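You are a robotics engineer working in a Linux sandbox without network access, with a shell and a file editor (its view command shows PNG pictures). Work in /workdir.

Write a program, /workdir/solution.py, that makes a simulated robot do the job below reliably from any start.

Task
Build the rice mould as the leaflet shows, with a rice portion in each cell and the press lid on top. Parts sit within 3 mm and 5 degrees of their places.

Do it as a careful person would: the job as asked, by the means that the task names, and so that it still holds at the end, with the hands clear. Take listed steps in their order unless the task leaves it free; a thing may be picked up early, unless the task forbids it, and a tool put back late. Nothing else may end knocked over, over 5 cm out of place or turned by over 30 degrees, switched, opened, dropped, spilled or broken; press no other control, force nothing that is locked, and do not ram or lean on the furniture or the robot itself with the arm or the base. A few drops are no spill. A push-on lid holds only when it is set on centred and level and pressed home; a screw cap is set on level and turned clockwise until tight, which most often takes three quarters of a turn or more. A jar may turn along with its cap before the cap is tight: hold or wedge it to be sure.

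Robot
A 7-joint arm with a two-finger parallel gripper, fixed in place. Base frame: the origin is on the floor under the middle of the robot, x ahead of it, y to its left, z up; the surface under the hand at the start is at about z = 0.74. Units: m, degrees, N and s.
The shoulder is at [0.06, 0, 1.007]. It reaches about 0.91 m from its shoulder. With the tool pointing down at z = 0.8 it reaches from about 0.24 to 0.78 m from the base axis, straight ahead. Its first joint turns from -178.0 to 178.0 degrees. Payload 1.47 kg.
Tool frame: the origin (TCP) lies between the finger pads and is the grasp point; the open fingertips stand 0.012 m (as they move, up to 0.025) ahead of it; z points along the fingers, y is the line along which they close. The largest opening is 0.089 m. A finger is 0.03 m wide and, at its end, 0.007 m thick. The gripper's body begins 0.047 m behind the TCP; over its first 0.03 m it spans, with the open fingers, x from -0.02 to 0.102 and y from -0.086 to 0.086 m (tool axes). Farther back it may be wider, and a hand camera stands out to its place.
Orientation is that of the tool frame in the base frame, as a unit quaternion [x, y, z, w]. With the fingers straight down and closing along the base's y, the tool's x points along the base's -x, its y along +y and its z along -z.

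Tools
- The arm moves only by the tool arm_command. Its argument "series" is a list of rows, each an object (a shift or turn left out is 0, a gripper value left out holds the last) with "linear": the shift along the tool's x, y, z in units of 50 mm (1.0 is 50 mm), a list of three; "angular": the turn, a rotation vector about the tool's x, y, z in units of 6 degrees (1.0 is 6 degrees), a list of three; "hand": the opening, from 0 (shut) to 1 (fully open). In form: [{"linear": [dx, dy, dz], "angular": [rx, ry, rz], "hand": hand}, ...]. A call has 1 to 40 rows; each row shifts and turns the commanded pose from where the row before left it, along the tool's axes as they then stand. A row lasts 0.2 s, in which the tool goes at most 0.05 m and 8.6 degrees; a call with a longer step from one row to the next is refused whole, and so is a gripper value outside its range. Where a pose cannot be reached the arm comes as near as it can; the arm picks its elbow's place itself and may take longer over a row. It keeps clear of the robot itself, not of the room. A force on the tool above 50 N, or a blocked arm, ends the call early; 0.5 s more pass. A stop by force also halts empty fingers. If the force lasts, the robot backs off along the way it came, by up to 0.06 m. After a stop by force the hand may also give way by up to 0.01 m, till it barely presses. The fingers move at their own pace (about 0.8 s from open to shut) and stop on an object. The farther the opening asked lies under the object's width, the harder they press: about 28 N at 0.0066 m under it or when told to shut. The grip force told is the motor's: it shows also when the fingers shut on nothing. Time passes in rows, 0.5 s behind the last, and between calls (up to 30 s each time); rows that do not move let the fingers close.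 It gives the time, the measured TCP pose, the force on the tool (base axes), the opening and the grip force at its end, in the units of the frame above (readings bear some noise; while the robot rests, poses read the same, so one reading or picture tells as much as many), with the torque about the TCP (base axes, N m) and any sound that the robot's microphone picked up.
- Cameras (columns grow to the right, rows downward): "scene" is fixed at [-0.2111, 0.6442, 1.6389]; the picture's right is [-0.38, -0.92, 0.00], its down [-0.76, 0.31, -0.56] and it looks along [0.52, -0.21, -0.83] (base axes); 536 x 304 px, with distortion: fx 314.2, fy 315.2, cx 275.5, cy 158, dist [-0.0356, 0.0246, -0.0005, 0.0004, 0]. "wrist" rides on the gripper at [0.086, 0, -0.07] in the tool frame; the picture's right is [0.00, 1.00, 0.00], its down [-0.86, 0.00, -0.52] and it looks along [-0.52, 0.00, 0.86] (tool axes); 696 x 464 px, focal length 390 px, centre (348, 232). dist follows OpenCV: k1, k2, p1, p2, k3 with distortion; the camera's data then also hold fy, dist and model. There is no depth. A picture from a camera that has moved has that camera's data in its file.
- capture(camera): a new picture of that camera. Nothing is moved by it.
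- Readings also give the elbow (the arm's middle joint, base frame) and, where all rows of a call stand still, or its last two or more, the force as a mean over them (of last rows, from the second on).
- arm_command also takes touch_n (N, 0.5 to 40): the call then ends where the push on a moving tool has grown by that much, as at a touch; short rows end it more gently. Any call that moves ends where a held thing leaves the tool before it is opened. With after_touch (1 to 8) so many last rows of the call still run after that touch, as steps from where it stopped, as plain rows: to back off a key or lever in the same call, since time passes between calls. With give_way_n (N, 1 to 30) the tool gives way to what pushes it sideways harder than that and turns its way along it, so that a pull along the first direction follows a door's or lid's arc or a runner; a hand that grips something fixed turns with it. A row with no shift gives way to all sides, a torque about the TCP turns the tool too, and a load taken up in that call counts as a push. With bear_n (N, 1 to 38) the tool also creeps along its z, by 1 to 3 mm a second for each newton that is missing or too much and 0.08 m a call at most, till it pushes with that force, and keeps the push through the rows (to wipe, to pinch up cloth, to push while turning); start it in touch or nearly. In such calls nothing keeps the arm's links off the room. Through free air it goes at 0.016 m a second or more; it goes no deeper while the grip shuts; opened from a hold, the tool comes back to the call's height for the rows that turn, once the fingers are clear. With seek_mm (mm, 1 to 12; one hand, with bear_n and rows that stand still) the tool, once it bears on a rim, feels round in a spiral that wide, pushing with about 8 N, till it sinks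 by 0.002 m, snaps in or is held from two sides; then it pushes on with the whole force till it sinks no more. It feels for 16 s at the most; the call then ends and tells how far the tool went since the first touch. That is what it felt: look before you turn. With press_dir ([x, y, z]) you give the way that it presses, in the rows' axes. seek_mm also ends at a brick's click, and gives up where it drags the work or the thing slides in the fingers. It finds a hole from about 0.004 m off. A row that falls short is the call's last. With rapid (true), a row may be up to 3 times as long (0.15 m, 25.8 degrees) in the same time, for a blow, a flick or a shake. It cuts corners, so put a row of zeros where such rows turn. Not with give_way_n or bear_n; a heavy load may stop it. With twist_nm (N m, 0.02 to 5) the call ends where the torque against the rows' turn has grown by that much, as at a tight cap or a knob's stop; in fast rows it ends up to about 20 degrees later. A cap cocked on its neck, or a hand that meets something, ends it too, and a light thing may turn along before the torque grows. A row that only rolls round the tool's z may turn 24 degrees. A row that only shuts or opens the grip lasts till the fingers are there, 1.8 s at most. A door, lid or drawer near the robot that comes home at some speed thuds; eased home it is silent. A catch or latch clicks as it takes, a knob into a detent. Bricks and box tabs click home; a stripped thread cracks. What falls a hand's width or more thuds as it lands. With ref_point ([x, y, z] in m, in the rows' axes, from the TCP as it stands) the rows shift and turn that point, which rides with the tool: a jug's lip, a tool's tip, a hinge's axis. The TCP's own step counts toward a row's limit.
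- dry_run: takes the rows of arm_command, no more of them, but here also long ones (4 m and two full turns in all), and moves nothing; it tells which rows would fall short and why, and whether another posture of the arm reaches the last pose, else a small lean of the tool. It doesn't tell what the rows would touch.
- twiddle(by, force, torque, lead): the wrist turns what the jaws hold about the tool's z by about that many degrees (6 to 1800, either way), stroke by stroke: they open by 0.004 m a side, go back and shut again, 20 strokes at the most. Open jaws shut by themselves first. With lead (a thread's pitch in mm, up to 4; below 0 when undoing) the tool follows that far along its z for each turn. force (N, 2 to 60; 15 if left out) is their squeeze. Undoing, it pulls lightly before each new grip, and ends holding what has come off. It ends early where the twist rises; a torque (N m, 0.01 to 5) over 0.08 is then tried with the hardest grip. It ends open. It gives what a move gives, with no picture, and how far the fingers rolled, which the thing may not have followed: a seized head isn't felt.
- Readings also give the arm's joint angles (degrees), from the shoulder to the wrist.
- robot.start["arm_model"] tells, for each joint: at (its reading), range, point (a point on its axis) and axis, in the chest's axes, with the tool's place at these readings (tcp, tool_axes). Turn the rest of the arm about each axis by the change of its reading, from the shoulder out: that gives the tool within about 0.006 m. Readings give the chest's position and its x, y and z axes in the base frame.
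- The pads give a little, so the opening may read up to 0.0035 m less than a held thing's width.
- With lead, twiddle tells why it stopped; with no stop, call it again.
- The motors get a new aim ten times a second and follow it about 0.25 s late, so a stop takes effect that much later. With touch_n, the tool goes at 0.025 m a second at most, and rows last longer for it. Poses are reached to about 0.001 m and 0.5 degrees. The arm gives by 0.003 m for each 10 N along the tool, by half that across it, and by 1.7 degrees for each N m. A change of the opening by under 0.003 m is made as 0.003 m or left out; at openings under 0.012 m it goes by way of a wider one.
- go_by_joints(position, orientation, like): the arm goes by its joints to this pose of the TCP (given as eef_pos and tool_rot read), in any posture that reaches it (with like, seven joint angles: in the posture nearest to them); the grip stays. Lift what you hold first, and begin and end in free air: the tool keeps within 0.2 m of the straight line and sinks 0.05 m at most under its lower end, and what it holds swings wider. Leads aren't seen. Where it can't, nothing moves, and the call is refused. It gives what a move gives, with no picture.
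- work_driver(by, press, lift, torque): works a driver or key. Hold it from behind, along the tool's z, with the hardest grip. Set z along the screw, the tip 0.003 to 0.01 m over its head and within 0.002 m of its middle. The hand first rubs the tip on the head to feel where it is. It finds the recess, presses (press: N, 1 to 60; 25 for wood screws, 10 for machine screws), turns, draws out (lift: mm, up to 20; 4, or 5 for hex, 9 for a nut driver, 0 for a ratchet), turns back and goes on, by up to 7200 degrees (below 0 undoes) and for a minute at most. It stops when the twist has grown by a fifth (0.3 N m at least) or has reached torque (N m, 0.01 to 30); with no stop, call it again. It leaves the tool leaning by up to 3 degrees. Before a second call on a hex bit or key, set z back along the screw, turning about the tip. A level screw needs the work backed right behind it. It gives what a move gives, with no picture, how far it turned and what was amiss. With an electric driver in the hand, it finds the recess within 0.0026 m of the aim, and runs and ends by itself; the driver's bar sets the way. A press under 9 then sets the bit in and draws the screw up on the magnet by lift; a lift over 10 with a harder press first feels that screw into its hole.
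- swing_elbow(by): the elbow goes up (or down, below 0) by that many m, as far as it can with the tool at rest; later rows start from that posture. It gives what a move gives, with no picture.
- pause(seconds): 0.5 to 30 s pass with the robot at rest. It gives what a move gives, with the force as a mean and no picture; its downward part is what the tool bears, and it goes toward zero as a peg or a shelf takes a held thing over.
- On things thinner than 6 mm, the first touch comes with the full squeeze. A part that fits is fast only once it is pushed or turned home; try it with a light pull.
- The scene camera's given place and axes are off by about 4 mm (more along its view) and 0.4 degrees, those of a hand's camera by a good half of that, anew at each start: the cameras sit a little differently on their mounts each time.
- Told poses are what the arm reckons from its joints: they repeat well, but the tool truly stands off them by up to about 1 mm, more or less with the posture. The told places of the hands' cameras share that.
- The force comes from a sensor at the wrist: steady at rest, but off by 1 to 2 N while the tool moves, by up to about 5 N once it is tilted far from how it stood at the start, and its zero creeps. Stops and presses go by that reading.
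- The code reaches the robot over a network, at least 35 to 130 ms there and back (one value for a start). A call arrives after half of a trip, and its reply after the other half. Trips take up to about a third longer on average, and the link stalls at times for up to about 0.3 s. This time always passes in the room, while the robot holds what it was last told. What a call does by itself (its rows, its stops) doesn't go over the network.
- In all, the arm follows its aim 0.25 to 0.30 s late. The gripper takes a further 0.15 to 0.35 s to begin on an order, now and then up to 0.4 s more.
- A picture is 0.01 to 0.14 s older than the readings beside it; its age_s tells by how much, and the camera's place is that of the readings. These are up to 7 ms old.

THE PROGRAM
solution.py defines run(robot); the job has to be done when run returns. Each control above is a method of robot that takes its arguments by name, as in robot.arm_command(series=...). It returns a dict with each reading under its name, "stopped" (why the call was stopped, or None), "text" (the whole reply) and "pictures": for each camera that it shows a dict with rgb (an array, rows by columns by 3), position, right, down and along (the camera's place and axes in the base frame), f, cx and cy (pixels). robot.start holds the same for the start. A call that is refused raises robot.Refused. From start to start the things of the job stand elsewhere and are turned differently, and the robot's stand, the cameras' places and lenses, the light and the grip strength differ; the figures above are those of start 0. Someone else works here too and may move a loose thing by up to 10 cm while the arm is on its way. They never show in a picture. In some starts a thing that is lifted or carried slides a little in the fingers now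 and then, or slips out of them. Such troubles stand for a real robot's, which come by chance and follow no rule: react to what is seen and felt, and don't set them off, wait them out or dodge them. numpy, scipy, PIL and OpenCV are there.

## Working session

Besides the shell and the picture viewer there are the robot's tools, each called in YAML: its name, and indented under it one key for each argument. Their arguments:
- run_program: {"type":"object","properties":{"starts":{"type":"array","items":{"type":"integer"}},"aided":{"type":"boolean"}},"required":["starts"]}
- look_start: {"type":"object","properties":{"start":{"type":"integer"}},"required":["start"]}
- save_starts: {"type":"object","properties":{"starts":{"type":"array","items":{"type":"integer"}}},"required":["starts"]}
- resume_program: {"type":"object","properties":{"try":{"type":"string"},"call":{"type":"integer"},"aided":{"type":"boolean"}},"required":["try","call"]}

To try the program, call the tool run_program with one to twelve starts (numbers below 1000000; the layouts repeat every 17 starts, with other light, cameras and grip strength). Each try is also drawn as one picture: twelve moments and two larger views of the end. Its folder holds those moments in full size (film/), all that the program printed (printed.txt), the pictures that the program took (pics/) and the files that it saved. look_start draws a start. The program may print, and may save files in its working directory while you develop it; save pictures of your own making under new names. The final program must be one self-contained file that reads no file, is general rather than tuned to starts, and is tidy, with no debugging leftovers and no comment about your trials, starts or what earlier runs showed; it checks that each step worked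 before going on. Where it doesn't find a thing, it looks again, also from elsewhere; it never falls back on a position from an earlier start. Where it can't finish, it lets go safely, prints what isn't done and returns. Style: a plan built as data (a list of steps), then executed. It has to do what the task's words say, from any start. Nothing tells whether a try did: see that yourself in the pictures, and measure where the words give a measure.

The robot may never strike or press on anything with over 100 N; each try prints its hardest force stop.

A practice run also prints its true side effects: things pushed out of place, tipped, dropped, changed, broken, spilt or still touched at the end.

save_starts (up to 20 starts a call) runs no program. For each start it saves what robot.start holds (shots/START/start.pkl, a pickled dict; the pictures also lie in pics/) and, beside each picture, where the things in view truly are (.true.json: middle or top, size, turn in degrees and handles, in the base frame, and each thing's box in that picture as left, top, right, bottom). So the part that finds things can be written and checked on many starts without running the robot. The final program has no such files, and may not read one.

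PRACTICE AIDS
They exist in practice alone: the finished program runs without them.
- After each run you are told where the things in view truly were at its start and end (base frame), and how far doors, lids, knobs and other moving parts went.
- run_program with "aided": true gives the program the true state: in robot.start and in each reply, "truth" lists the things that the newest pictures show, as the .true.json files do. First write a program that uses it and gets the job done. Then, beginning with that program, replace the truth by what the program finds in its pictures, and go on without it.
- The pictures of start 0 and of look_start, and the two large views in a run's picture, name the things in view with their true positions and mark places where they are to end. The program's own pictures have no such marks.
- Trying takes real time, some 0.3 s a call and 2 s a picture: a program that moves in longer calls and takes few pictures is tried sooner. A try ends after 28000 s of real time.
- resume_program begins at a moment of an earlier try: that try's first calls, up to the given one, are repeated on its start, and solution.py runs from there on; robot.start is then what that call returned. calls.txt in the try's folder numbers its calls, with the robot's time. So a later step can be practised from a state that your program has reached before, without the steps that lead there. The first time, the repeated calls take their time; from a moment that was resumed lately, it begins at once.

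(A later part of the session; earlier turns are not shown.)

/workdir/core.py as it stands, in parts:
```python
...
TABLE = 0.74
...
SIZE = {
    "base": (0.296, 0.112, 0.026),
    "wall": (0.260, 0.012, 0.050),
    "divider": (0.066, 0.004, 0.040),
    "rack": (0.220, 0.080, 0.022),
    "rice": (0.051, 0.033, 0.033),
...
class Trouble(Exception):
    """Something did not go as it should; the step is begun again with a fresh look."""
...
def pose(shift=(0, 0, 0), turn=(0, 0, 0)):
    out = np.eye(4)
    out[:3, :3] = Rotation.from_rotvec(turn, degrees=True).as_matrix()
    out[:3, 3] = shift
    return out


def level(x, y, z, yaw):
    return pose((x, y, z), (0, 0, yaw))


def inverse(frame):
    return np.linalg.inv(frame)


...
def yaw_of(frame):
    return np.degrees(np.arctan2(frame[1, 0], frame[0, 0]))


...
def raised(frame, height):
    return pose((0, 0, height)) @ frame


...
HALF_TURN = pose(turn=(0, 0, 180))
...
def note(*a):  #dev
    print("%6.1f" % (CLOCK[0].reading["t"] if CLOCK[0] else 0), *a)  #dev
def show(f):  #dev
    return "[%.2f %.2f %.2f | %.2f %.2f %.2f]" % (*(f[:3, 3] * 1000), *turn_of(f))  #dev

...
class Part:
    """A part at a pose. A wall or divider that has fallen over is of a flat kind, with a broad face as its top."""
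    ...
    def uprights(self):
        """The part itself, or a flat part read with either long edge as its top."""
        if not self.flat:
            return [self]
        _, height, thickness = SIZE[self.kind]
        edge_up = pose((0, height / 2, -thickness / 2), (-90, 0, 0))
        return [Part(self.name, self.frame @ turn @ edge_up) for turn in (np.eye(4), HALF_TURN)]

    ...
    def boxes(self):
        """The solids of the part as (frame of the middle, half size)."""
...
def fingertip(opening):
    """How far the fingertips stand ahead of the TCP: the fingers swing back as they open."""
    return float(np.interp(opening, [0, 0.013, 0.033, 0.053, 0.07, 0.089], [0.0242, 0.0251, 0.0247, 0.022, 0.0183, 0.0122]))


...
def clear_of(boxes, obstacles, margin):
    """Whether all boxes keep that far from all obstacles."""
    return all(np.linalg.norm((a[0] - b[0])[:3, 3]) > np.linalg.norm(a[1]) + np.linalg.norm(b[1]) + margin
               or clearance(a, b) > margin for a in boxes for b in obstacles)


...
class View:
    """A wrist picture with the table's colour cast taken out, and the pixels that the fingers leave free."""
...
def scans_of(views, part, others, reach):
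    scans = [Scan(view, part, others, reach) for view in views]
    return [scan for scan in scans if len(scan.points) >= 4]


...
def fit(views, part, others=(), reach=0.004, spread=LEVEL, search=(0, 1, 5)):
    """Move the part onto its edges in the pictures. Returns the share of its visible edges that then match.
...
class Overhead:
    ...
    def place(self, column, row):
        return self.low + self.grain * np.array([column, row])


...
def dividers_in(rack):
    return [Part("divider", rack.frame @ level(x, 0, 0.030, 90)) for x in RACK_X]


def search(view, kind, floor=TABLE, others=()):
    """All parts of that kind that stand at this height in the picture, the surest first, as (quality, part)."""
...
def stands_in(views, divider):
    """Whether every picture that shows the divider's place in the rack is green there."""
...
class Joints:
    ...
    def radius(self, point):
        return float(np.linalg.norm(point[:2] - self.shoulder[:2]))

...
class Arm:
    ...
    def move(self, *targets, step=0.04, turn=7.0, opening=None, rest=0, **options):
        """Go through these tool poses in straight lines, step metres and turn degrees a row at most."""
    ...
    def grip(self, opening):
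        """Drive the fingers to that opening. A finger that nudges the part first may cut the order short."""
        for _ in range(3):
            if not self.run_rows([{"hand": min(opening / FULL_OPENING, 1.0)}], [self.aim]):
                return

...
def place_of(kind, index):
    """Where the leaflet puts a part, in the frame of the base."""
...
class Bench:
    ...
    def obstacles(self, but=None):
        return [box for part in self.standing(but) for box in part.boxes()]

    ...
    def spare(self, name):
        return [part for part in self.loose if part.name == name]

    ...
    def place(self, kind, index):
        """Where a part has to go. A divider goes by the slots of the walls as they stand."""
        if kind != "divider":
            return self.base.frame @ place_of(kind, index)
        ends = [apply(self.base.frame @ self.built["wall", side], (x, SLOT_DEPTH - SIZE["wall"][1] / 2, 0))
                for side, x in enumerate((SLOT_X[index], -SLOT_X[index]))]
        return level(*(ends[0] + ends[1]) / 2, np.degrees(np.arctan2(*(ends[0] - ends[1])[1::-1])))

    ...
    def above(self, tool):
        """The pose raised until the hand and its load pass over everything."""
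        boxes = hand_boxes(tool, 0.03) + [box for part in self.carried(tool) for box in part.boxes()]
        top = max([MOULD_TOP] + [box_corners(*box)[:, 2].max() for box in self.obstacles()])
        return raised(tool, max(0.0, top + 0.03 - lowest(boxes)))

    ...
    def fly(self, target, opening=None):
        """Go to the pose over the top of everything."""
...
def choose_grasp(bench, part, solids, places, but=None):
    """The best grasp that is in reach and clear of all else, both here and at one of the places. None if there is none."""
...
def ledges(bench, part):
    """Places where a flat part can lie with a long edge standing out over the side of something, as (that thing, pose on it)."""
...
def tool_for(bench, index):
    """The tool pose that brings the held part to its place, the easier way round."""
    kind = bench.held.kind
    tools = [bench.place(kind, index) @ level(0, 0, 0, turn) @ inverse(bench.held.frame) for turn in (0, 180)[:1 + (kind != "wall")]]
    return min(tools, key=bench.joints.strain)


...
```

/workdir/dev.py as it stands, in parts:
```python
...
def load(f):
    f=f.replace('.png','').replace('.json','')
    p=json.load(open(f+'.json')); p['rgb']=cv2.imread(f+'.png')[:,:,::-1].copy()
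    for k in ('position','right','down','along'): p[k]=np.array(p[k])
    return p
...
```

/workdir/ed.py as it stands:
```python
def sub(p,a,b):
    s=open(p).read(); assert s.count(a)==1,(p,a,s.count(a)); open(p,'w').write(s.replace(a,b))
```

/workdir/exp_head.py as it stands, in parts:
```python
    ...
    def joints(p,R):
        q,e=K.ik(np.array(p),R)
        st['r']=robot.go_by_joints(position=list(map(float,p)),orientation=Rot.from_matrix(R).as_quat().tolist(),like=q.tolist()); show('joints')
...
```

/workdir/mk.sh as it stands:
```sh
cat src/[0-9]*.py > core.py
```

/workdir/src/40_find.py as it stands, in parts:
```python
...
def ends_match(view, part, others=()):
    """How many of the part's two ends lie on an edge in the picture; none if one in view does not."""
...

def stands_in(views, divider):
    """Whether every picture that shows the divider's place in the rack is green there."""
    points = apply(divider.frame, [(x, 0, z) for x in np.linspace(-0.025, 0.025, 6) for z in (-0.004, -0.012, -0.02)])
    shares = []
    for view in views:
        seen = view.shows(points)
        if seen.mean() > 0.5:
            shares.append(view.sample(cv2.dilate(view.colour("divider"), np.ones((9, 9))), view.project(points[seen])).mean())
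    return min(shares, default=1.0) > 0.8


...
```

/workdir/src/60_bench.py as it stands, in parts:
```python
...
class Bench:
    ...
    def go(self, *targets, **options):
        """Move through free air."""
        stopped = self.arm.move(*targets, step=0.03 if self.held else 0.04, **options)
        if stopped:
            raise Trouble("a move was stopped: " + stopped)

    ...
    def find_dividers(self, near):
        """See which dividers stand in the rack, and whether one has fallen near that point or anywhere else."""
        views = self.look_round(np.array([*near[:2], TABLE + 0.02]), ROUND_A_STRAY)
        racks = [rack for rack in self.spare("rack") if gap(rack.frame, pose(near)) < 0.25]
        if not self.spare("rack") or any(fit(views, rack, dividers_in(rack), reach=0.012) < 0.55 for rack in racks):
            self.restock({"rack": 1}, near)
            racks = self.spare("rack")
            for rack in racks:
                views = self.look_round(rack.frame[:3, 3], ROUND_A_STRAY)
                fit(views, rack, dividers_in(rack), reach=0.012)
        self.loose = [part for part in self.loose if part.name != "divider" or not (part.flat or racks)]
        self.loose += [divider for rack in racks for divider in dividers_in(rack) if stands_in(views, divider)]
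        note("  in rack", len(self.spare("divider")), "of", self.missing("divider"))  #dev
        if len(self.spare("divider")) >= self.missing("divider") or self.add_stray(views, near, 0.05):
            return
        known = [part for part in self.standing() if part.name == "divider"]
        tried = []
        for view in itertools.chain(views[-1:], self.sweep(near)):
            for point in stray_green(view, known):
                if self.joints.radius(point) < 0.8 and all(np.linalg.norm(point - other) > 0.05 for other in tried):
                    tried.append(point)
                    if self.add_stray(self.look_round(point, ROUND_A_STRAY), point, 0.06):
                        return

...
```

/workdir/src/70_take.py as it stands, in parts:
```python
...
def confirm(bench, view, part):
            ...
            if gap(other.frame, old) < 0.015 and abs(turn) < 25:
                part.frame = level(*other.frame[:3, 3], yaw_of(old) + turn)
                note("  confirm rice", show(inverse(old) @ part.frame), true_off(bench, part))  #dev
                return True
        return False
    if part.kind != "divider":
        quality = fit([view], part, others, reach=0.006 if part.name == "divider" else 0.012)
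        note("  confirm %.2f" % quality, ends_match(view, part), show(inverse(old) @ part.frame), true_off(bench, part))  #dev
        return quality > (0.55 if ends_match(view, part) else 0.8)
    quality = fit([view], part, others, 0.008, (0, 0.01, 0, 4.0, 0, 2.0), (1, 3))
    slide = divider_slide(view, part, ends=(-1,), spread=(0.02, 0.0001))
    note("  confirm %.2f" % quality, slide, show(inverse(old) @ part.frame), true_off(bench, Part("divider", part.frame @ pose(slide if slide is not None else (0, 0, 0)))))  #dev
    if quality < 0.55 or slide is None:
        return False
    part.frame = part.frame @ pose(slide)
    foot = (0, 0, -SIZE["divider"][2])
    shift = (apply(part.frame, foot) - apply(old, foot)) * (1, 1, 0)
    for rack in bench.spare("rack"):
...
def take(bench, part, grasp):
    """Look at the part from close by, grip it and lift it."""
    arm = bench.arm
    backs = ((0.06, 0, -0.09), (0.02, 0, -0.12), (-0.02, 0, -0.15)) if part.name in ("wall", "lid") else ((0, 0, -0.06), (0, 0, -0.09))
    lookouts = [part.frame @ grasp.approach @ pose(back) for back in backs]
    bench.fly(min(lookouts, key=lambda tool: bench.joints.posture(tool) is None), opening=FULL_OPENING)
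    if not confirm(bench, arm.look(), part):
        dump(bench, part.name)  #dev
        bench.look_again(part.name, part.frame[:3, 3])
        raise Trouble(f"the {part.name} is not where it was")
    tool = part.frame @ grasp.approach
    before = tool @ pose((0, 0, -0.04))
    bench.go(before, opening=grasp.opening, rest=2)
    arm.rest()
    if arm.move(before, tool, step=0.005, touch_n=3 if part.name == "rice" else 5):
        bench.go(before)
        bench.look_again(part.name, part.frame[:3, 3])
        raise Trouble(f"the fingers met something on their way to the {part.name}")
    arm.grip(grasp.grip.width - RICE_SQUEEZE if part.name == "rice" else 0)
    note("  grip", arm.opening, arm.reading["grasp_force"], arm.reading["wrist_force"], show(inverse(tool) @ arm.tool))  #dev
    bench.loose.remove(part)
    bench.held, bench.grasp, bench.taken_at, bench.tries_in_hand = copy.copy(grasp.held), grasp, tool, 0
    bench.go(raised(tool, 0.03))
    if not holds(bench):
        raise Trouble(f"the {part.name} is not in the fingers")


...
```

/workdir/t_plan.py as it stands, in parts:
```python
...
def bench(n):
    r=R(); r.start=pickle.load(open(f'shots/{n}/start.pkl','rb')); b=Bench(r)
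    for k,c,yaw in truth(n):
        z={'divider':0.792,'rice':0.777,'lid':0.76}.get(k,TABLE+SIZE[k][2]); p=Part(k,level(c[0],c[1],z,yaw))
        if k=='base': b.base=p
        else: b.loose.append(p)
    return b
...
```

```bash
cd /workdir; for s in 51 53 54 57 58 59; do echo "--- $s"; sed -n '/DROPPED/,$p' runs/020_start$s/printed.txt | grep -v '^divider' | cut -c1-170 | head -32; done
```

```text
--- 51
 182.7 DROPPED divider 0.22
 182.7 TROUBLE dropped
 182.7 LOST divider [235.90 507.33 875.70 | 1.72 -4.73 -129.47]
 199.7   in rack 5 of 5
 199.7   TRUTH [('ider', [0.123, 0.639, 0.772], -47.0, 0), ('ider', [0.147, 0.613, 0.772], -47.0, 0), ('ider', [0.172, 0.587, 0.772], -47.0, 0), ('ider', [0.197, 0.561, 0
 199.7 grasp divider r 0.542 0 0 0 0.025 0.004
 203.7   confirm 0.21 [-1.16561021e-02  0.00000000e+00 -2.66852184e-07] [-0.00 -4.00 -0.16 | 9.58 0.12 -1.30] T(20.4 1.0 -8.4 yaw 52 tilt 90)
 203.7   TRUTH [('ider', [0.123, 0.639, 0.772], -47.0, 0), ('ider', [0.147, 0.613, 0.772], -47.0, 0), ('ider', [0.172, 0.587, 0.772], -47.0, 0), ('ider', [0.197, 0.561, 0
 220.3   in rack 5 of 5
 220.3 TROUBLE the divider is not where it was
 220.3 grasp divider r 0.542 0 0 0 0.025 0.004
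 224.2   confirm 0.16 [-1.10797758e-02  0.00000000e+00 -2.51942720e-07] [0.03 -3.28 -0.10 | 9.85 0.03 -0.01] T(19.9 -0.1 -8.3 yaw 50 tilt 90)
 224.2   TRUTH [('ider', [0.123, 0.639, 0.772], -47.0, 0), ('ider', [0.147, 0.613, 0.772], -47.0, 0), ('ider', [0.172, 0.587, 0.772], -47.0, 0), ('ider', [0.197, 0.561, 0
 240.7   in rack 5 of 5
 240.7 TROUBLE the divider is not where it was
 240.7 grasp divider r 0.542 0 0 0 0.025 0.004
 244.6   confirm 0.18 [-1.16531513e-02  0.00000000e+00 -2.66636393e-07] [0.00 -3.75 0.05 | 9.77 0.08 -0.88] T(20.5 0.7 -8.6 yaw 51 tilt 90)
 244.6   TRUTH [('ider', [0.123, 0.639, 0.772], -47.0, 0), ('ider', [0.147, 0.613, 0.772], -47.0, 0), ('ider', [0.172, 0.587, 0.772], -47.0, 0), ('ider', [0.197, 0.561, 0
 261.2   in rack 5 of 5
 261.2 TROUBLE the divider is not where it was
 261.2 grasp divider r 0.542 0 0 0 0.025 0.004
 265.1   confirm 0.23 [-1.21939747e-02  0.00000000e+00 -2.78951539e-07] [-0.00 -4.35 0.24 | 9.70 0.13 -1.29] T(20.7 1.1 -8.8 yaw 52 tilt 90)
 265.1   TRUTH [('ider', [0.123, 0.639, 0.772], -47.0, 0), ('ider', [0.147, 0.613, 0.772], -47.0, 0), ('ider', [0.172, 0.587, 0.772], -47.0, 0), ('ider', [0.197, 0.561, 0
 281.6   in rack 5 of 5
 281.6 TROUBLE the divider is not where it was
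 281.6 grasp divider r 0.542 0 0 0 0.025 0.004
 285.8   confirm 0.21 [-1.01999448e-02  0.00000000e+00 -2.28470921e-07] [-0.00 -1.40 0.14 | 4.70 -0.06 1.09] T(18.9 0.6 -8.3 yaw 49 tilt 90)
 285.8   TRUTH [('ider', [0.123, 0.639, 0.772], -47.0, 0), ('ider', [0.147, 0.613, 0.772], -47.0, 0), ('ider', [0.172, 0.587, 0.772], -47.0, 0), ('ider', [0.197, 0.561, 0
 302.1   in rack 5 of 5
 302.1 TROUBLE the divider is not where it was
Not done: divider 6, divider 3
END                                                                                                                                                                       
--- 53
 141.9 DROPPED divider 0.13
 141.9 TROUBLE dropped
 141.9 LOST divider [528.82 225.87 876.36 | 0.52 5.71 172.56]
 158.4   in rack 5 of 5
 158.4   TRUTH [('ider', [0.56, 0.385, 0.772], -101.0, 0), ('ider', [0.553, 0.349, 0.772], -101.0, 0), ('ider', [0.547, 0.314, 0.772], -101.0, 0), ('ider', [0.54, 0.28, 0
 158.4 grasp divider r 0.532 0 0 0 0.025 0.004
 162.1   confirm 0.12 [-1.66215512e-02  0.00000000e+00 -3.71280140e-07] [-0.00 1.90 -0.06 | 4.83 0.04 -0.96] T(20.5 -19.0 -6.4 yaw -31 tilt 90)
 162.1   TRUTH [('ider', [0.56, 0.385, 0.772], -101.0, 0), ('ider', [0.553, 0.349, 0.772], -101.0, 0), ('ider', [0.547, 0.314, 0.772], -101.0, 0), ('ider', [0.54, 0.28, 0
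 177.8   in rack 5 of 5
 177.8 TROUBLE the divider is not where it was
 177.8 grasp divider r 0.532 0 0 0 0.025 0.004
 181.5   confirm 0.08 [-1.66262891e-02  0.00000000e+00 -3.71624608e-07] [0.00 1.88 -0.04 | 3.53 0.00 -0.02] T(20.3 -18.5 -6.9 yaw -32 tilt 90)
 181.5   TRUTH [('ider', [0.56, 0.385, 0.772], -101.0, 0), ('ider', [0.553, 0.349, 0.772], -101.0, 0), ('ider', [0.547, 0.314, 0.772], -101.0, 0), ('ider', [0.54, 0.28, 0
 197.2   in rack 5 of 5
 197.2 TROUBLE the divider is not where it was
 197.2 grasp divider r 0.532 0 0 0 0.025 0.004
 200.9   confirm 0.53 [-1.69224752e-02  0.00000000e+00 -3.79656802e-07] [0.00 2.64 0.00 | -6.39 -0.05 -0.99] T(20.7 -14.2 -9.8 yaw -31 tilt 90)
 200.9   TRUTH [('ider', [0.56, 0.385, 0.772], -101.0, 0), ('ider', [0.553, 0.349, 0.772], -101.0, 0), ('ider', [0.547, 0.314, 0.772], -101.0, 0), ('ider', [0.54, 0.28, 0
 216.7   in rack 5 of 5
 216.7 TROUBLE the divider is not where it was
 216.7 grasp divider r 0.531 0 0 0 0.025 0.004
 220.3   confirm 0.11 [-1.63170306e-02  0.00000000e+00 -3.62644734e-07] [0.01 2.41 -0.02 | 3.66 0.04 -1.04] T(20.3 -19.2 -6.8 yaw -31 tilt 90)
 220.3   TRUTH [('ider', [0.56, 0.385, 0.772], -101.0, 0), ('ider', [0.553, 0.349, 0.772], -101.0, 0), ('ider', [0.547, 0.314, 0.772], -101.0, 0), ('ider', [0.54, 0.28, 0
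 236.2   in rack 5 of 5
 236.2 TROUBLE the divider is not where it was
 236.2 grasp divider r 0.531 0 0 0 0.025 0.004
 239.8   confirm 0.10 [-1.68983954e-02  0.00000000e+00 -3.77905079e-07] [0.00 1.49 -0.09 | 5.64 0.05 -1.05] T(20.8 -19.0 -6.2 yaw -30 tilt 90)
 239.8   TRUTH [('ider', [0.56, 0.385, 0.772], -101.0, 0), ('ider', [0.553, 0.349, 0.772], -101.0, 0), ('ider', [0.547, 0.314, 0.772], -101.0, 0), ('ider', [0.54, 0.28, 0
 255.6   in rack 5 of 5
 255.6 TROUBLE the divider is not where it was
 255.6 grasp divider r 0.531 0 0 0 0.025 0.004
 259.2   confirm 0.10 [-1.68831677e-02  0.00000000e+00 -3.76797985e-07] [-0.00 0.80 -0.15 | 4.92 -0.06 1.29] T(20.0 -18.1 -6.4 yaw -33 tilt 90)
--- 54
 142.5 DROPPED divider 0.52
 142.5 TROUBLE dropped
 142.5 LOST divider [549.48 97.21 875.89 | 0.60 -6.50 -143.49]
 158.3   in rack 4 of 5
 173.1   stray 1.00 0.98 [423.15 88.48 745.02 | 0.65 1.15 -105.44] lean 1
 173.1   stray at [423.27 88.80 744.00 | -0.00 -0.00 -105.35]
 173.1   TRUTH [('ider', [0.458, 0.389, 0.772], -77.0, 0), ('ider', [0.466, 0.354, 0.772], -77.0, 0), ('ider', [0.474, 0.319, 0.772], -77.0, 0), ('ider', [0.483, 0.284, 0
 173.1 grasp divider r 0.458 0 0 35 0.02 0.004
 173.1 grasp flat_divider r 0.374 0.015 0 0 0.0035 0.04
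 173.1   ledge rack [-70.00 35.00 4.00 | 0.00 0.00 0.00]
 178.6   confirm 1.00 2 [-0.04 0.49 0.00 | 0.00 0.00 -0.17] T(-0.6 1.1 0.0 yaw -0 tilt 90)
 184.2   grip 0.04 27.4 [-0.2, 0.0, 0.1] [0.66 -0.36 -0.02 | -0.11 -0.23 -0.16]
 188.8   ledge moved [-0.51 -1.23 0.00 | 0.00 0.00 -0.35]
 198.3 grasp divider r 0.458 0 0 35 0.02 0.004
 204.8   confirm 0.97 2 [-0.18 -1.67 0.00 | 0.00 0.00 -0.18] T(0.3 0.5 0.0 yaw -14 tilt 90)
 210.2   grip 0.0108 27.7 [-2.2, -1.4, 7.1] [0.40 3.57 -0.77 | -0.77 0.07 0.12]
 218.2   inhand 0.004 25.8 T(1.1 0.6 4.0 yaw 0 tilt 179)
 218.2   held [0.98 -0.41 4.26 | 0.01 0.00 -0.27] T(0.1 1.1 -0.3 yaw 1 tilt 179)
 218.2   track [0.96 0.93 1.  ] [-0.79 0.04 0.00 | 0.00 0.00 -0.05] [-1.18 -0.06 0.00 | 0.00 0.00 -0.15] [-0.40 0.14 0.00 | 0.00 0.00 0.06]
 225.3   seat 0 [0.26 -0.54 -1.14 | 0.02 -0.16 0.18] [-0.4, -0.2, 0.5] [-0.02, -0.04, -0.01]
 230.1   track [0.93 0.96 1.  ] [0.29 -0.18 0.00 | 0.00 0.00 0.02] [0.05 -0.33 -0.00 | 0.00 0.00 -0.03] [0.54 -0.02 0.00 | 0.00 0.00 0.06]
 230.1   check 0.90 [0.00 -0.03 1.47 | 0.00 0.00 0.10]
 230.1   placed T(-0.5 -1.2 0.0 yaw 1 tilt 180)
 230.1 == divider 3
 230.1 grasp divider r 0.507 0 0 0 0.025 0.004
 234.1   confirm 1.00 [-5.3966377e-04  0.0000000e+00 -1.2230549e-08] [0.00 1.08 0.00 | 0.47 -0.00 -0.74] T(-2.2 -0.2 -0.0 yaw 0 tilt 0)
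 239.5   grip 0.004 25.3 [0.0, 0.1, 0.1] [0.05 -0.42 0.00 | 0.03 -0.16 -0.07]
 246.7   inhand 0.004 26.0 T(-1.3 -0.5 -0.4 yaw 0 tilt 0)
 246.7   held [-0.76 0.47 0.67 | -0.01 -0.00 -0.20] T(-0.5 -1.0 -1.0 yaw 0 tilt 0)
 246.7   track [0.89 0.99 1.  ] [0.16 0.21 0.00 | 0.00 0.00 -0.01] [0.08 0.15 0.00 | 0.00 0.00 -0.04] [0.23 0.27 0.00 | 0.00 0.00 0.02]
 253.5   seat 0 [0.35 -0.64 -0.78 | 0.17 0.01 -0.00] [-0.3, 0.3, 0.1] [-0.06, -0.02, 0.0]
 258.1   track [0.96 0.96 1.  ] [0.11 -0.13 0.00 | 0.00 0.00 -0.00] [-0.13 -0.29 0.00 | 0.00 0.00 -0.02] [0.35 0.04 0.00 | 0.00 0.00 0.01]
--- 57
 159.4 DROPPED divider 0.2
 159.4 TROUBLE dropped
 159.4 LOST divider [497.71 262.01 875.68 | 1.41 4.38 125.79]
 176.9   in rack 4 of 5
 176.9   stray 0.97 0.96 [515.45 270.26 766.44 | 0.68 -1.00 -49.98] lean 1
 176.9   stray at [515.81 270.26 766.00 | 0.00 0.00 -50.05]
 176.9   TRUTH [('ider', [0.602, 0.424, 0.772], -127.0, 0), ('ider', [0.58, 0.395, 0.772], -127.0, 0), ('ider', [0.559, 0.367, 0.772], -127.0, 0), ('ider', [0.537, 0.338,
 176.9 grasp divider r 0.502 0 0 40 0.02 0.004
 176.9 grasp flat_divider r 0.530 0 0 0 0.0035 0.04
 176.9   ledge rack [-105.00 0.00 4.00 | 0.00 0.00 90.00]
 182.6   confirm 0.95 2 [-0.28 0.32 0.00 | 0.00 0.00 -0.08] T(-0.2 0.3 0.0 yaw -55 tilt 90)
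 187.9   grip 0.0 21.9 [0.4, -0.9, 6.1] [0.09 -1.39 -3.08 | -0.05 -0.10 -0.24]
 188.8 STOPPED stopped in row 1: the held thing left the tool; the commanded pose is now the measured one [0.5155, 0.2708, 0.8162] 0.0
 188.8 TROUBLE a move was stopped: stopped in row 1: the held thing left the tool; th
 188.8 LOST flat divider [515.51 271.10 795.98 | -0.12 0.24 -49.90]
 206.9   in rack 4 of 5
 206.9   stray 0.99 0.99 [521.31 275.50 766.61 | 0.98 -1.27 -50.08] lean 2
 206.9   stray at [521.50 275.58 766.00 | 0.00 0.00 -49.79]
 206.9   TRUTH [('ider', [0.602, 0.424, 0.772], -127.0, 0), ('ider', [0.58, 0.395, 0.772], -127.0, 0), ('ider', [0.559, 0.367, 0.772], -127.0, 0), ('ider', [0.537, 0.338,
 206.9 grasp divider r 0.501 0 0 40 0.02 0.004
 206.9 grasp flat_divider r 0.537 0 0 0 0.0035 0.04
 206.9   ledge rack [-105.00 0.00 4.00 | 0.00 0.00 90.00]
 212.6   confirm 0.96 2 [0.06 0.34 0.00 | 0.00 0.00 -0.08] T(-0.1 0.3 0.0 yaw -57 tilt 90)
 218.2   grip 0.04 27.3 [0.5, -0.2, 0.4] [-0.25 0.20 0.22 | 0.05 0.10 -0.18]
 219.2 STOPPED stopped in row 1: the held thing left the tool; the commanded pose is now the measured one [0.5216, 0.2755, 0.8163] 0.0288
 219.2 TROUBLE a move was stopped: stopped in row 1: the held thing left the tool; th
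 219.2 LOST flat divider [521.72 275.79 796.08 | 0.00 -0.12 -49.69]
 237.3   in rack 4 of 5
 237.3   stray 0.86 0.95 [545.56 244.23 756.90 | 7.56 22.62 -35.48] lean 23
 237.3   stray at [545.56 244.23 756.90 | 7.56 22.62 -35.48]
 237.3   TRUTH [('ider', [0.602, 0.424, 0.772], -127.0, 0), ('ider', [0.58, 0.395, 0.772], -127.0, 0), ('ider', [0.559, 0.367, 0.772], -127.0, 0), ('ider', [0.537, 0.338,
 237.3 grasp divider r 0.543 0.01 30 45 0.016 0.004
--- 58
 150.4 DROPPED divider 0.37
 150.4 TROUBLE dropped
 150.4 LOST divider [552.45 233.70 876.14 | 0.00 1.40 -175.18]
 167.2   in rack 4 of 5
 167.2   stray 1.00 1.00 [550.65 254.01 743.73 | 1.00 0.06 -175.15] lean 1
 167.2   stray at [550.72 253.96 744.00 | -0.00 -0.00 -175.05]
 167.2   TRUTH [('ider', [0.509, 0.459, 0.772], -108.0, 0), ('ider', [0.498, 0.425, 0.772], -108.0, 0), ('ider', [0.487, 0.39, 0.772], -108.0, 0), ('ider', [0.477, 0.356,
 167.2 grasp divider r 0.476 0 0 35 0.02 0.004
 167.2 grasp flat_divider r 0.552 0 0 0 0.0035 0.04
 167.2   ledge rack [-105.00 0.00 4.00 | 0.00 0.00 90.00]
 172.4   confirm 1.00 2 [0.03 0.35 0.00 | 0.00 0.00 -0.08] T(-0.2 0.6 0.0 yaw 0 tilt 90)
 177.7   grip 0.0 22.2 [-1.1, -0.3, 6.4] [0.72 -0.01 -3.66 | -0.11 -0.00 -0.18]
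 178.7 STOPPED stopped in row 1: the held thing left the tool; the commanded pose is now the measured one [0.5514, 0.2533, 0.7944] 0.0
 178.7 TROUBLE a move was stopped: stopped in row 1: the held thing left the tool; th
 178.7 LOST flat divider [551.24 253.75 774.16 | 0.00 -0.18 -174.96]
 196.3   in rack 4 of 5
 196.3   stray 1.00 1.00 [552.90 250.21 744.19 | 0.41 0.65 -175.59] lean 1
 196.3   stray at [552.81 250.22 744.00 | -0.00 -0.00 -175.58]
 196.3   TRUTH [('ider', [0.509, 0.459, 0.772], -108.0, 0), ('ider', [0.498, 0.425, 0.772], -108.0, 0), ('ider', [0.487, 0.39, 0.772], -108.0, 0), ('ider', [0.477, 0.356,
 196.3 grasp divider r 0.476 0 0 35 0.02 0.004
 196.3 grasp flat_divider r 0.553 0 0 0 0.0035 0.04
 196.3   ledge rack [-105.00 0.00 4.00 | 0.00 0.00 90.00]
 201.4   confirm 1.00 2 [-0.23 0.32 0.00 | 0.00 0.00 -0.10] T(-0.9 1.0 0.0 yaw 16 tilt 90)
 206.9   grip 0.0 22.2 [-0.9, -1.0, 6.9] [0.98 0.10 -3.76 | -0.00 -0.00 -0.15]
 207.9 STOPPED stopped in row 1: the held thing left the tool; the commanded pose is now the measured one [0.5532, 0.2495, 0.7942] 0.0
 207.9 TROUBLE a move was stopped: stopped in row 1: the held thing left the tool; th
 207.9 LOST flat divider [553.08 250.03 773.96 | 0.18 0.18 -175.53]
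 225.6   in rack 4 of 5
 225.6   stray 1.00 0.99 [554.17 247.80 743.76 | 0.55 1.19 -175.28] lean 1
 225.6   stray at [554.37 247.82 744.00 | -0.00 -0.00 -175.22]
 225.6   TRUTH [('ider', [0.509, 0.459, 0.772], -108.0, 0), ('ider', [0.498, 0.425, 0.772], -108.0, 0), ('ider', [0.487, 0.39, 0.772], -108.0, 0), ('ider', [0.477, 0.356,
 225.6 grasp divider r 0.476 0 0 35 0.02 0.004
--- 59
 185.1 DROPPED divider 0.51
 185.1 TROUBLE dropped
 185.1 LOST divider [440.53 113.94 876.34 | 0.00 1.46 -159.49]
 201.1   in rack 4 of 5
 201.1   stray 0.98 0.92 [442.23 82.72 770.97 | 0.88 2.57 -96.74] lean 2
 201.1   stray at [442.37 82.98 770.00 | -0.00 -0.00 -97.23]
 201.1   TRUTH [('ider', [0.436, 0.326, 0.772], -88.0, 0), ('ider', [0.437, 0.29, 0.772], -88.0, 0), ('ider', [0.438, 0.254, 0.772], -88.0, 0), ('ider', [0.439, 0.218, 0.
 201.1 grasp divider r 0.391 -0.01 18 35 0.016 0.004
 207.7   confirm 0.77 0 [-1.21 -0.45 0.00 | 0.00 0.00 0.15] T(1.1 1.1 0.0 yaw 72 tilt 90)
 207.7   TRUTH [('ider', [0.436, 0.326, 0.772], -88.0, 0), ('ider', [0.437, 0.29, 0.772], -88.0, 0), ('ider', [0.438, 0.254, 0.772], -88.0, 0), ('ider', [0.439, 0.218, 0.
 225.3   in rack 4 of 5
 225.3   stray 0.98 0.95 [442.17 82.74 770.84 | 0.88 1.88 -97.02] lean 2
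 225.3   stray at [442.24 83.01 770.00 | -0.00 -0.00 -97.23]
 225.3 TROUBLE the divider is not where it was
 225.3 grasp divider r 0.391 -0.01 18 35 0.016 0.004
 231.7   confirm 0.80 0 [-1.01 -0.10 0.00 | 0.00 0.00 -0.27] T(0.9 0.9 0.0 yaw 72 tilt 90)
 231.7   TRUTH [('ider', [0.436, 0.326, 0.772], -88.0, 0), ('ider', [0.437, 0.29, 0.772], -88.0, 0), ('ider', [0.438, 0.254, 0.772], -88.0, 0), ('ider', [0.439, 0.218, 0.
 249.3   in rack 4 of 5
 249.3   stray 0.99 1.00 [442.63 82.81 770.33 | -1.17 4.58 -96.98] lean 4
 249.3   stray at [442.40 83.08 770.00 | -0.00 -0.00 -97.15]
 249.3 TROUBLE the divider is not where it was
 249.3 grasp divider r 0.391 -0.01 6 40 0.016 0.004
 255.5   confirm 0.99 2 [0.03 -0.11 0.00 | 0.00 0.00 0.01] T(-0.0 0.7 0.0 yaw 72 tilt 90)
 261.2   grip 0.0101 27.9 [0.1, 0.6, 7.2] [0.95 -1.88 -2.32 | 0.44 -0.32 0.38]
 268.5   inhand 0.004 26.0 T(0.5 -0.3 0.9 yaw 0 tilt 1)
 268.5   held [0.45 -0.10 2.20 | -0.00 0.00 0.01] T(0.0 -0.2 -1.3 yaw 0 tilt 1)
 268.5   track [0.99 0.96 1.  ] [-0.45 0.07 0.00 | 0.00 0.00 0.02] [-0.41 0.42 0.00 | 0.00 0.00 0.02] [-0.49 -0.28 0.00 | 0.00 0.00 0.01]
 275.5   seat 0 [0.49 -0.16 -0.96 | 0.10 -0.27 0.14] [-0.3, 0.0, 0.4] [-0.01, -0.02, 0.0]
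 280.3   track [0.97 1.   1.  ] [0.19 -0.04 0.00 | 0.00 0.00 -0.03] [0.26 0.33 0.00 | 0.00 0.00 -0.04] [0.11 -0.41 0.00 | 0.00 0.00 -0.03]
 280.3   check 1.00 [0.00 -0.29 2.21 | 0.00 0.00 0.09]
 280.3   placed T(0.0 -0.7 0.0 yaw 0 tilt 0)
 280.3 == divider 3
```

```bash
cd /workdir; cat > t_rack.py <<'E'
import re,glob,sys,numpy as np,cv2,core as C,dev
def evs(d):
    txt=open(d+'/printed.txt').read()
    m=re.search(r'cal \[(.*?)\]',txt)
    v=np.array(m.group(1).replace('|','').split(),float); cor=C.pose(v[:3]/1000,v[3:])
    calls=[l.split() for l in open(d+'/calls.txt')]
    caps=[float(c[1]) for c in calls if c[3]=='capture']
    pics=sorted(glob.glob(d+'/pics/*_wrist.png'))[1:]
    for l in txt.splitlines():
        if ' in rack ' in l:
            t=float(l.split()[0]); i=min(range(len(caps)),key=lambda i:abs(caps[i]-t))
            if i<len(pics): yield l,[C.View(dev.load(p),cor,0.0888) for p in pics[i-2:i+1]]
R={51:(0.184,0.574,-46),53:(0.543,0.296,-101),54:(0.478,0.302,-77),57:(0.547,0.352,-127),58:(0.482,0.374,-107),59:(0.439,0.235,-88)}
for run in ('020','019'):
  for s,(x,y,yaw) in R.items():
    if not glob.glob(f'runs/{run}_start{s}'): continue
    for _,(l,views) in zip(range(2),evs(f'runs/{run}_start{s}')):
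        rack=C.Part('rack',C.level(x,y,0.762,yaw)); q=C.fit(views,rack,C.dividers_in(rack),reach=0.004)
        ds=C.dividers_in(rack); out=[]
        for d in ds:
            g=C.stands_in(views,d); e=C.Part('divider',d.frame)
            n=sum(len(s.points) for s in C.scans_of(views,e,[rack]+[o for o in ds if o is not d],0))
            qq=C.fit(views,e,[rack]+[o for o in ds if o is not d],0.003,(0.005,0.002,0,3.0,0,1.0),(0,1,3))
            out.append('%d %.2f(%d)'%(g,qq,n))
        print(run,s,l.strip()[6:],'%.2f'%q,' | '.join(out))
E
OMP_NUM_THREADS=1 python3 t_rack.py
```

```text
020 51   in rack 5 of 5 0.94 1 0.97(154) | 1 0.76(173) | 1 0.88(190) | 1 0.80(190) | 1 0.92(194) | 0 0.10(190)
020 51   in rack 5 of 5 0.82 1 0.98(113) | 1 0.82(157) | 1 0.86(190) | 1 0.94(190) | 0 0.03(190) | 1 0.12(190)
020 53   in rack 5 of 5 0.96 1 1.00(109) | 1 0.82(170) | 1 0.99(190) | 1 0.56(190) | 1 0.26(190) | 0 0.16(190)
020 53   in rack 5 of 5 0.97 1 0.99(152) | 1 0.91(190) | 1 0.98(190) | 1 0.65(190) | 1 0.30(190) | 0 0.12(190)
020 54   in rack 4 of 5 0.94 1 0.00(0) | 1 0.27(7) | 1 0.96(44) | 1 0.76(100) | 0 0.02(102) | 0 0.21(124)
020 57   in rack 4 of 5 0.80 1 0.47(14) | 1 0.99(82) | 1 0.92(150) | 1 1.00(188) | 0 0.02(188) | 0 0.07(188)
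020 57   in rack 4 of 5 0.82 1 0.95(45) | 1 0.92(113) | 1 0.96(188) | 1 0.97(188) | 0 0.15(188) | 0 0.11(188)
020 58   in rack 4 of 5 0.79 1 0.93(72) | 1 0.76(107) | 1 0.79(123) | 1 0.83(124) | 0 0.03(100) | 0 0.00(91)
020 58   in rack 4 of 5 0.81 1 0.97(97) | 1 0.82(122) | 1 0.83(124) | 1 0.96(124) | 0 0.00(105) | 0 0.05(146)
020 59   in rack 4 of 5 0.91 1 0.75(90) | 1 0.74(120) | 1 0.86(124) | 1 0.99(162) | 0 0.03(190) | 0 0.08(190)
020 59   in rack 4 of 5 0.91 1 1.00(50) | 1 0.72(116) | 1 0.76(120) | 1 0.88(124) | 0 0.04(163) | 0 0.19(190)
019 51   in rack 4 of 5 0.94 1 0.97(102) | 1 0.82(152) | 1 0.82(176) | 1 0.87(190) | 0 0.04(190) | 0 0.12(190)
019 51   in rack 1 of 3 0.90 1 0.00(0) | 0 0.09(11) | 0 0.05(84) | 0 0.00(94) | 0 0.21(143) | 0 0.18(186)
019 53   in rack 4 of 5 0.96 1 1.00(89) | 1 0.81(154) | 1 0.89(190) | 1 0.97(190) | 0 0.05(190) | 0 0.14(194)
019 53   in rack 1 of 3 0.72 1 0.20(6) | 0 0.06(85) | 0 0.00(117) | 0 0.00(121) | 0 0.15(150) | 0 0.12(168)
019 54   in rack 4 of 5 0.96 1 0.00(0) | 1 0.00(0) | 1 0.37(11) | 1 0.73(37) | 0 0.07(90) | 0 0.00(96)
019 54   in rack 1 of 3 0.94 1 0.99(222) | 0 0.04(190) | 0 0.29(190) | 0 0.00(190) | 0 0.06(190) | 0 0.01(121)
019 57   in rack 4 of 5 0.90 1 0.40(12) | 1 0.63(21) | 1 0.80(44) | 1 0.85(147) | 0 0.01(188) | 0 0.02(188)
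019 57   in rack 4 of 5 0.88 1 0.93(175) | 1 0.98(188) | 1 0.97(188) | 1 0.99(188) | 0 0.08(188) | 0 0.05(188)
```

```bash
cd /workdir; python3 - <<'E'
from ed import sub
sub('src/40_find.py','''def stands_in(views, divider):
    """Whether every picture that shows the divider's place in the rack is green there."""
''','''def stands_in(views, divider, others):
    """Whether the pictures that show the divider's place in the rack are green there, and have its edges."""
''')
sub('src/40_find.py','''    return min(shares, default=1.0) > 0.8
''','''    few_edges = sum(len(scan.points) for scan in scans_of(views, divider, others, 0)) < 60
    return min(shares, default=1.0) > 0.8 and (
        few_edges or fit(views, copy.copy(divider), others, 0.003, (0.005, 0.002, 0, 3.0, 0, 1.0), (0, 1, 3)) > 0.45)
''')
sub('src/60_bench.py','''        self.loose += [divider for rack in racks for divider in dividers_in(rack) if stands_in(views, divider)]
''','''        for rack in racks:
            slots = dividers_in(rack)
            self.loose += [one for one in slots if stands_in(views, one, [rack] + [other for other in slots if other is not one])]
''')
sub('src/70_take.py','''        return quality > (0.55 if ends_match(view, part) else 0.8)
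''','''        return quality > (0.55 if part.name == "divider" or ends_match(view, part) else 0.8)
''')
sub('src/70_take.py','''        raise Trouble(f"the fingers met something on their way to the {part.name}")
''','''        raise Trouble(f"the fingers met something on their way to the {part.name}")
    if grasp.held.kind == "flat divider":
        # A plate this thin is pinched with the fingertips on the floor; they reach farther as they shut.
        growth = fingertip(grasp.grip.width) - fingertip(grasp.opening)
        if arm.move(raised(tool, -growth - 0.004), step=0.001, touch_n=2):
            note("  floor", show(inverse(tool) @ arm.tool), growth, arm.reading["wrist_force"])  #dev
            tool = raised(tool, arm.tool[2, 3] + growth - 0.0005 - tool[2, 3])
        bench.go(tool)
''')
E
sh mk.sh; cat t_plan.py | head -50
```

```text
import pickle,time,sys
from core import *
import core
from t_find import truth
class R: pass
def bench(n):
    r=R(); r.start=pickle.load(open(f'shots/{n}/start.pkl','rb')); b=Bench(r)
    for k,c,yaw in truth(n):
        z={'divider':0.792,'rice':0.777,'lid':0.76}.get(k,TABLE+SIZE[k][2]); p=Part(k,level(c[0],c[1],z,yaw))
        if k=='base': b.base=p
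        else: b.loose.append(p)
    return b
if __name__=='__main__':
  for n in range(17):
    b=bench(n); out=[]
    core.note=lambda *a: out.append(a[1:7]) if any(a[3:6]) else None
    t0=time.time()
    for kind in ('wall','divider','rice','lid'):
        for i,p in enumerate(sorted([p for p in b.loose if p.kind==kind],key=lambda p:b.joints.radius(p.frame[:3,3]))):
            if not choose_grasp(b,p,[p],[(i,b.base.frame@place_of(kind,i)@level(0,0,0,t)) for t in ((0,) if kind=='wall' else (0,180))]): out.append(('NOWAY',kind))
            b.loose.remove(p); b.built[kind,i]=place_of(kind,i)
    print(n,'%.1fs'%(time.time()-t0),' '.join(' '.join(map(str,o))+';' for o in out))
```

```bash
cd /workdir; cat > t_flat.py <<'E'
from t_plan import *
core.note=lambda *a: None
rng=np.random.default_rng(1)
def plan(b,p,name,idx):
    places=[(i,b.place(name,i)@level(0,0,0,t)) for i in idx for t in ((0,) if name=='wall' else (0,180))]
    if choose_grasp(b,p,p.uprights(),places): return 'direct'
    ok=False
    for ledge,on_it in ledges(b,p):
        laid=Part(p.kind,ledge.frame@on_it)
        if not choose_grasp(b,laid,laid.uprights()[:1],places,but=p): continue
        ok=True
        if choose_grasp(b,p,[p],[(on_it@t,laid.frame@t) for t in (np.eye(4),HALF_TURN)]): return 'ledge '+ledge.kind
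    return 'NO GRASP' if ok else 'NO LEDGE'
name=sys.argv[1]
import collections
tot=collections.Counter()
for n in range(17):
  res=[]
  for rep in range(int(sys.argv[2])):
    b=bench(n)
    if name=='divider':
        b.loose=[p for p in b.loose if p.kind!='wall']
        for i in (0,1): b.built['wall',i]=place_of('wall',i)
        k=rng.integers(0,6); ds=sorted(b.spare('divider'),key=lambda p:b.joints.radius(p.frame[:3,3])); order=(0,5,2,3,1,4)
        for j in range(k+1): b.loose.remove(ds[j])
        for j in range(k): b.built['divider',order[j]]=place_of('divider',order[j])
        src=ds[k].frame; idx=[order[k]]
    else:
        ws=sorted(b.spare('wall'),key=lambda p:b.joints.radius(p.frame[:3,3])); k=rng.integers(0,2)
        for j in range(k+1): b.loose.remove(ws[j])
        if k: b.built['wall',0]=place_of('wall',0)
        src=ws[k].frame; idx=[1] if k else [0,1]
    for _ in range(500):
        t=rng.uniform(0,0.8) if name=='divider' else rng.choice([0,rng.uniform(0,0.6)]); xy=src[:2,3]*(1-t)+b.base.frame[:2,3]*t+rng.normal(size=2)*0.03
        kind='flat '+name
        yaw=rng.uniform(0,180) if name=='divider' else yaw_of(src)+rng.normal()*(5+60*t)
        p=Part(kind,level(*xy,TABLE+SIZE[kind][2],yaw))
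        if clear_of(p.boxes(),b.obstacles(),0.0): break
    b.loose.append(p); t0=time.time(); r=plan(b,p,name,idx); res.append('%s(%.0fs)'%(r,time.time()-t0)); tot[r]+=1
  print(n,res,flush=True)
print(tot)
E
(OMP_NUM_THREADS=1 timeout 500 python3 t_flat.py divider 4 > o1.txt &  OMP_NUM_THREADS=1 timeout 500 python3 t_flat.py wall 3 > o2.txt; wait); cat o1.txt o2.txt
```

```text
0 ['ledge rack(0s)', 'ledge rack(0s)', 'ledge rack(0s)', 'ledge lid(3s)']
1 ['ledge rack(0s)', 'ledge rack(0s)', 'ledge rack(0s)', 'ledge rack(0s)']
2 ['ledge rack(0s)', 'ledge rack(0s)', 'ledge rack(0s)', 'ledge rack(0s)']
3 ['ledge rack(0s)', 'ledge rack(0s)', 'ledge rack(0s)', 'ledge rack(0s)']
4 ['ledge lid(2s)', 'ledge lid(2s)', 'ledge lid(2s)', 'ledge lid(2s)']
5 ['ledge rack(0s)', 'ledge rack(0s)', 'ledge rack(0s)', 'ledge rack(1s)']
6 ['ledge rack(0s)', 'ledge rack(0s)', 'ledge rack(0s)', 'ledge rack(0s)']
7 ['ledge rack(0s)', 'ledge rack(0s)', 'ledge rack(0s)', 'ledge rack(0s)']
8 ['ledge rack(0s)', 'ledge rack(0s)', 'ledge rack(0s)', 'ledge rack(0s)']
9 ['ledge rack(0s)', 'ledge rack(0s)', 'NO LEDGE(3s)', 'ledge rack(0s)']
10 ['ledge rack(0s)', 'ledge rack(0s)', 'ledge rack(0s)', 'ledge rack(0s)']
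11 ['ledge rack(0s)', 'ledge rack(0s)', 'ledge rack(0s)', 'ledge rack(0s)']
12 ['ledge rack(0s)', 'ledge rack(1s)', 'ledge rack(0s)', 'ledge rack(0s)']
13 ['ledge rack(0s)', 'ledge rack(0s)', 'ledge rack(0s)', 'ledge rack(0s)']
14 ['ledge rack(0s)', 'ledge rack(0s)', 'ledge rack(0s)', 'ledge rack(0s)']
15 ['ledge rack(0s)', 'ledge lid(2s)', 'NO GRASP(4s)', 'ledge rack(0s)']
16 ['ledge rack(0s)', 'ledge rack(0s)', 'ledge lid(0s)', 'ledge rack(0s)']
Counter({'ledge rack': 59, 'ledge lid': 7, 'NO LEDGE': 1, 'NO GRASP': 1})
0 ['ledge base(1s)', 'ledge base(1s)', 'ledge base(1s)']
1 ['ledge base(1s)', 'ledge base(2s)', 'ledge base(1s)']
2 ['ledge base(1s)', 'NO GRASP(1s)', 'ledge base(1s)']
3 ['ledge base(2s)', 'ledge base(1s)', 'ledge base(1s)']
4 ['ledge base(1s)', 'ledge base(2s)', 'ledge base(1s)']
5 ['ledge base(1s)', 'ledge base(1s)', 'ledge base(1s)']
6 ['ledge base(1s)', 'ledge base(1s)', 'ledge base(1s)']
7 ['ledge base(1s)', 'ledge base(1s)', 'ledge base(1s)']
8 ['NO GRASP(8s)', 'ledge lid(1s)', 'ledge lid(1s)']
9 ['NO GRASP(1s)', 'NO GRASP(1s)', 'ledge base(1s)']
10 ['NO GRASP(3s)', 'ledge base(1s)', 'ledge base(1s)']
11 ['ledge base(1s)', 'ledge base(1s)', 'ledge base(12s)']
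12 ['ledge base(1s)', 'ledge base(1s)', 'ledge base(1s)']
13 ['ledge base(1s)', 'ledge base(1s)', 'ledge base(1s)']
14 ['ledge base(1s)', 'ledge base(1s)', 'NO GRASP(3s)']
15 ['ledge base(1s)', 'ledge base(1s)', 'ledge base(1s)']
16 ['ledge lid(1s)', 'ledge base(1s)', 'ledge lid(1s)']
Counter({'ledge base': 41, 'NO GRASP': 6, 'ledge lid': 4})
```

```bash
cd /workdir; cat > x_dropw.py <<'E'

DROPS = {}
_put = put
def put(bench):
    kind = bench.held.kind
    rng = np.random.default_rng(int(abs(bench.arm.correction[0, 3]) * 1e7))
    if not DROPS:
        DROPS["wall"] = [0] * int(rng.integers(0, 2)) + [1]
    if DROPS.get(kind) and DROPS[kind].pop(0):
        there, here = bench.above(tool_for(bench, bench.grasp.place)), bench.above(bench.arm.goal)
        t = rng.uniform(0.0, 0.4)
        tool = pose((there - here)[:3, 3] * t) @ here @ pose(turn=(rng.choice([-1, 1]) * 14, 0, rng.uniform(-12, 12)))
        bench.fly(tool)
        bench.arm.grip(0.07)
        note("DROPPED", kind, round(t, 2))
        raise Trouble("dropped")
    _put(bench)
PLAN = PLAN[:5]
E
cat core.py x_dropw.py > solution.py
```

```text
(no output)
```

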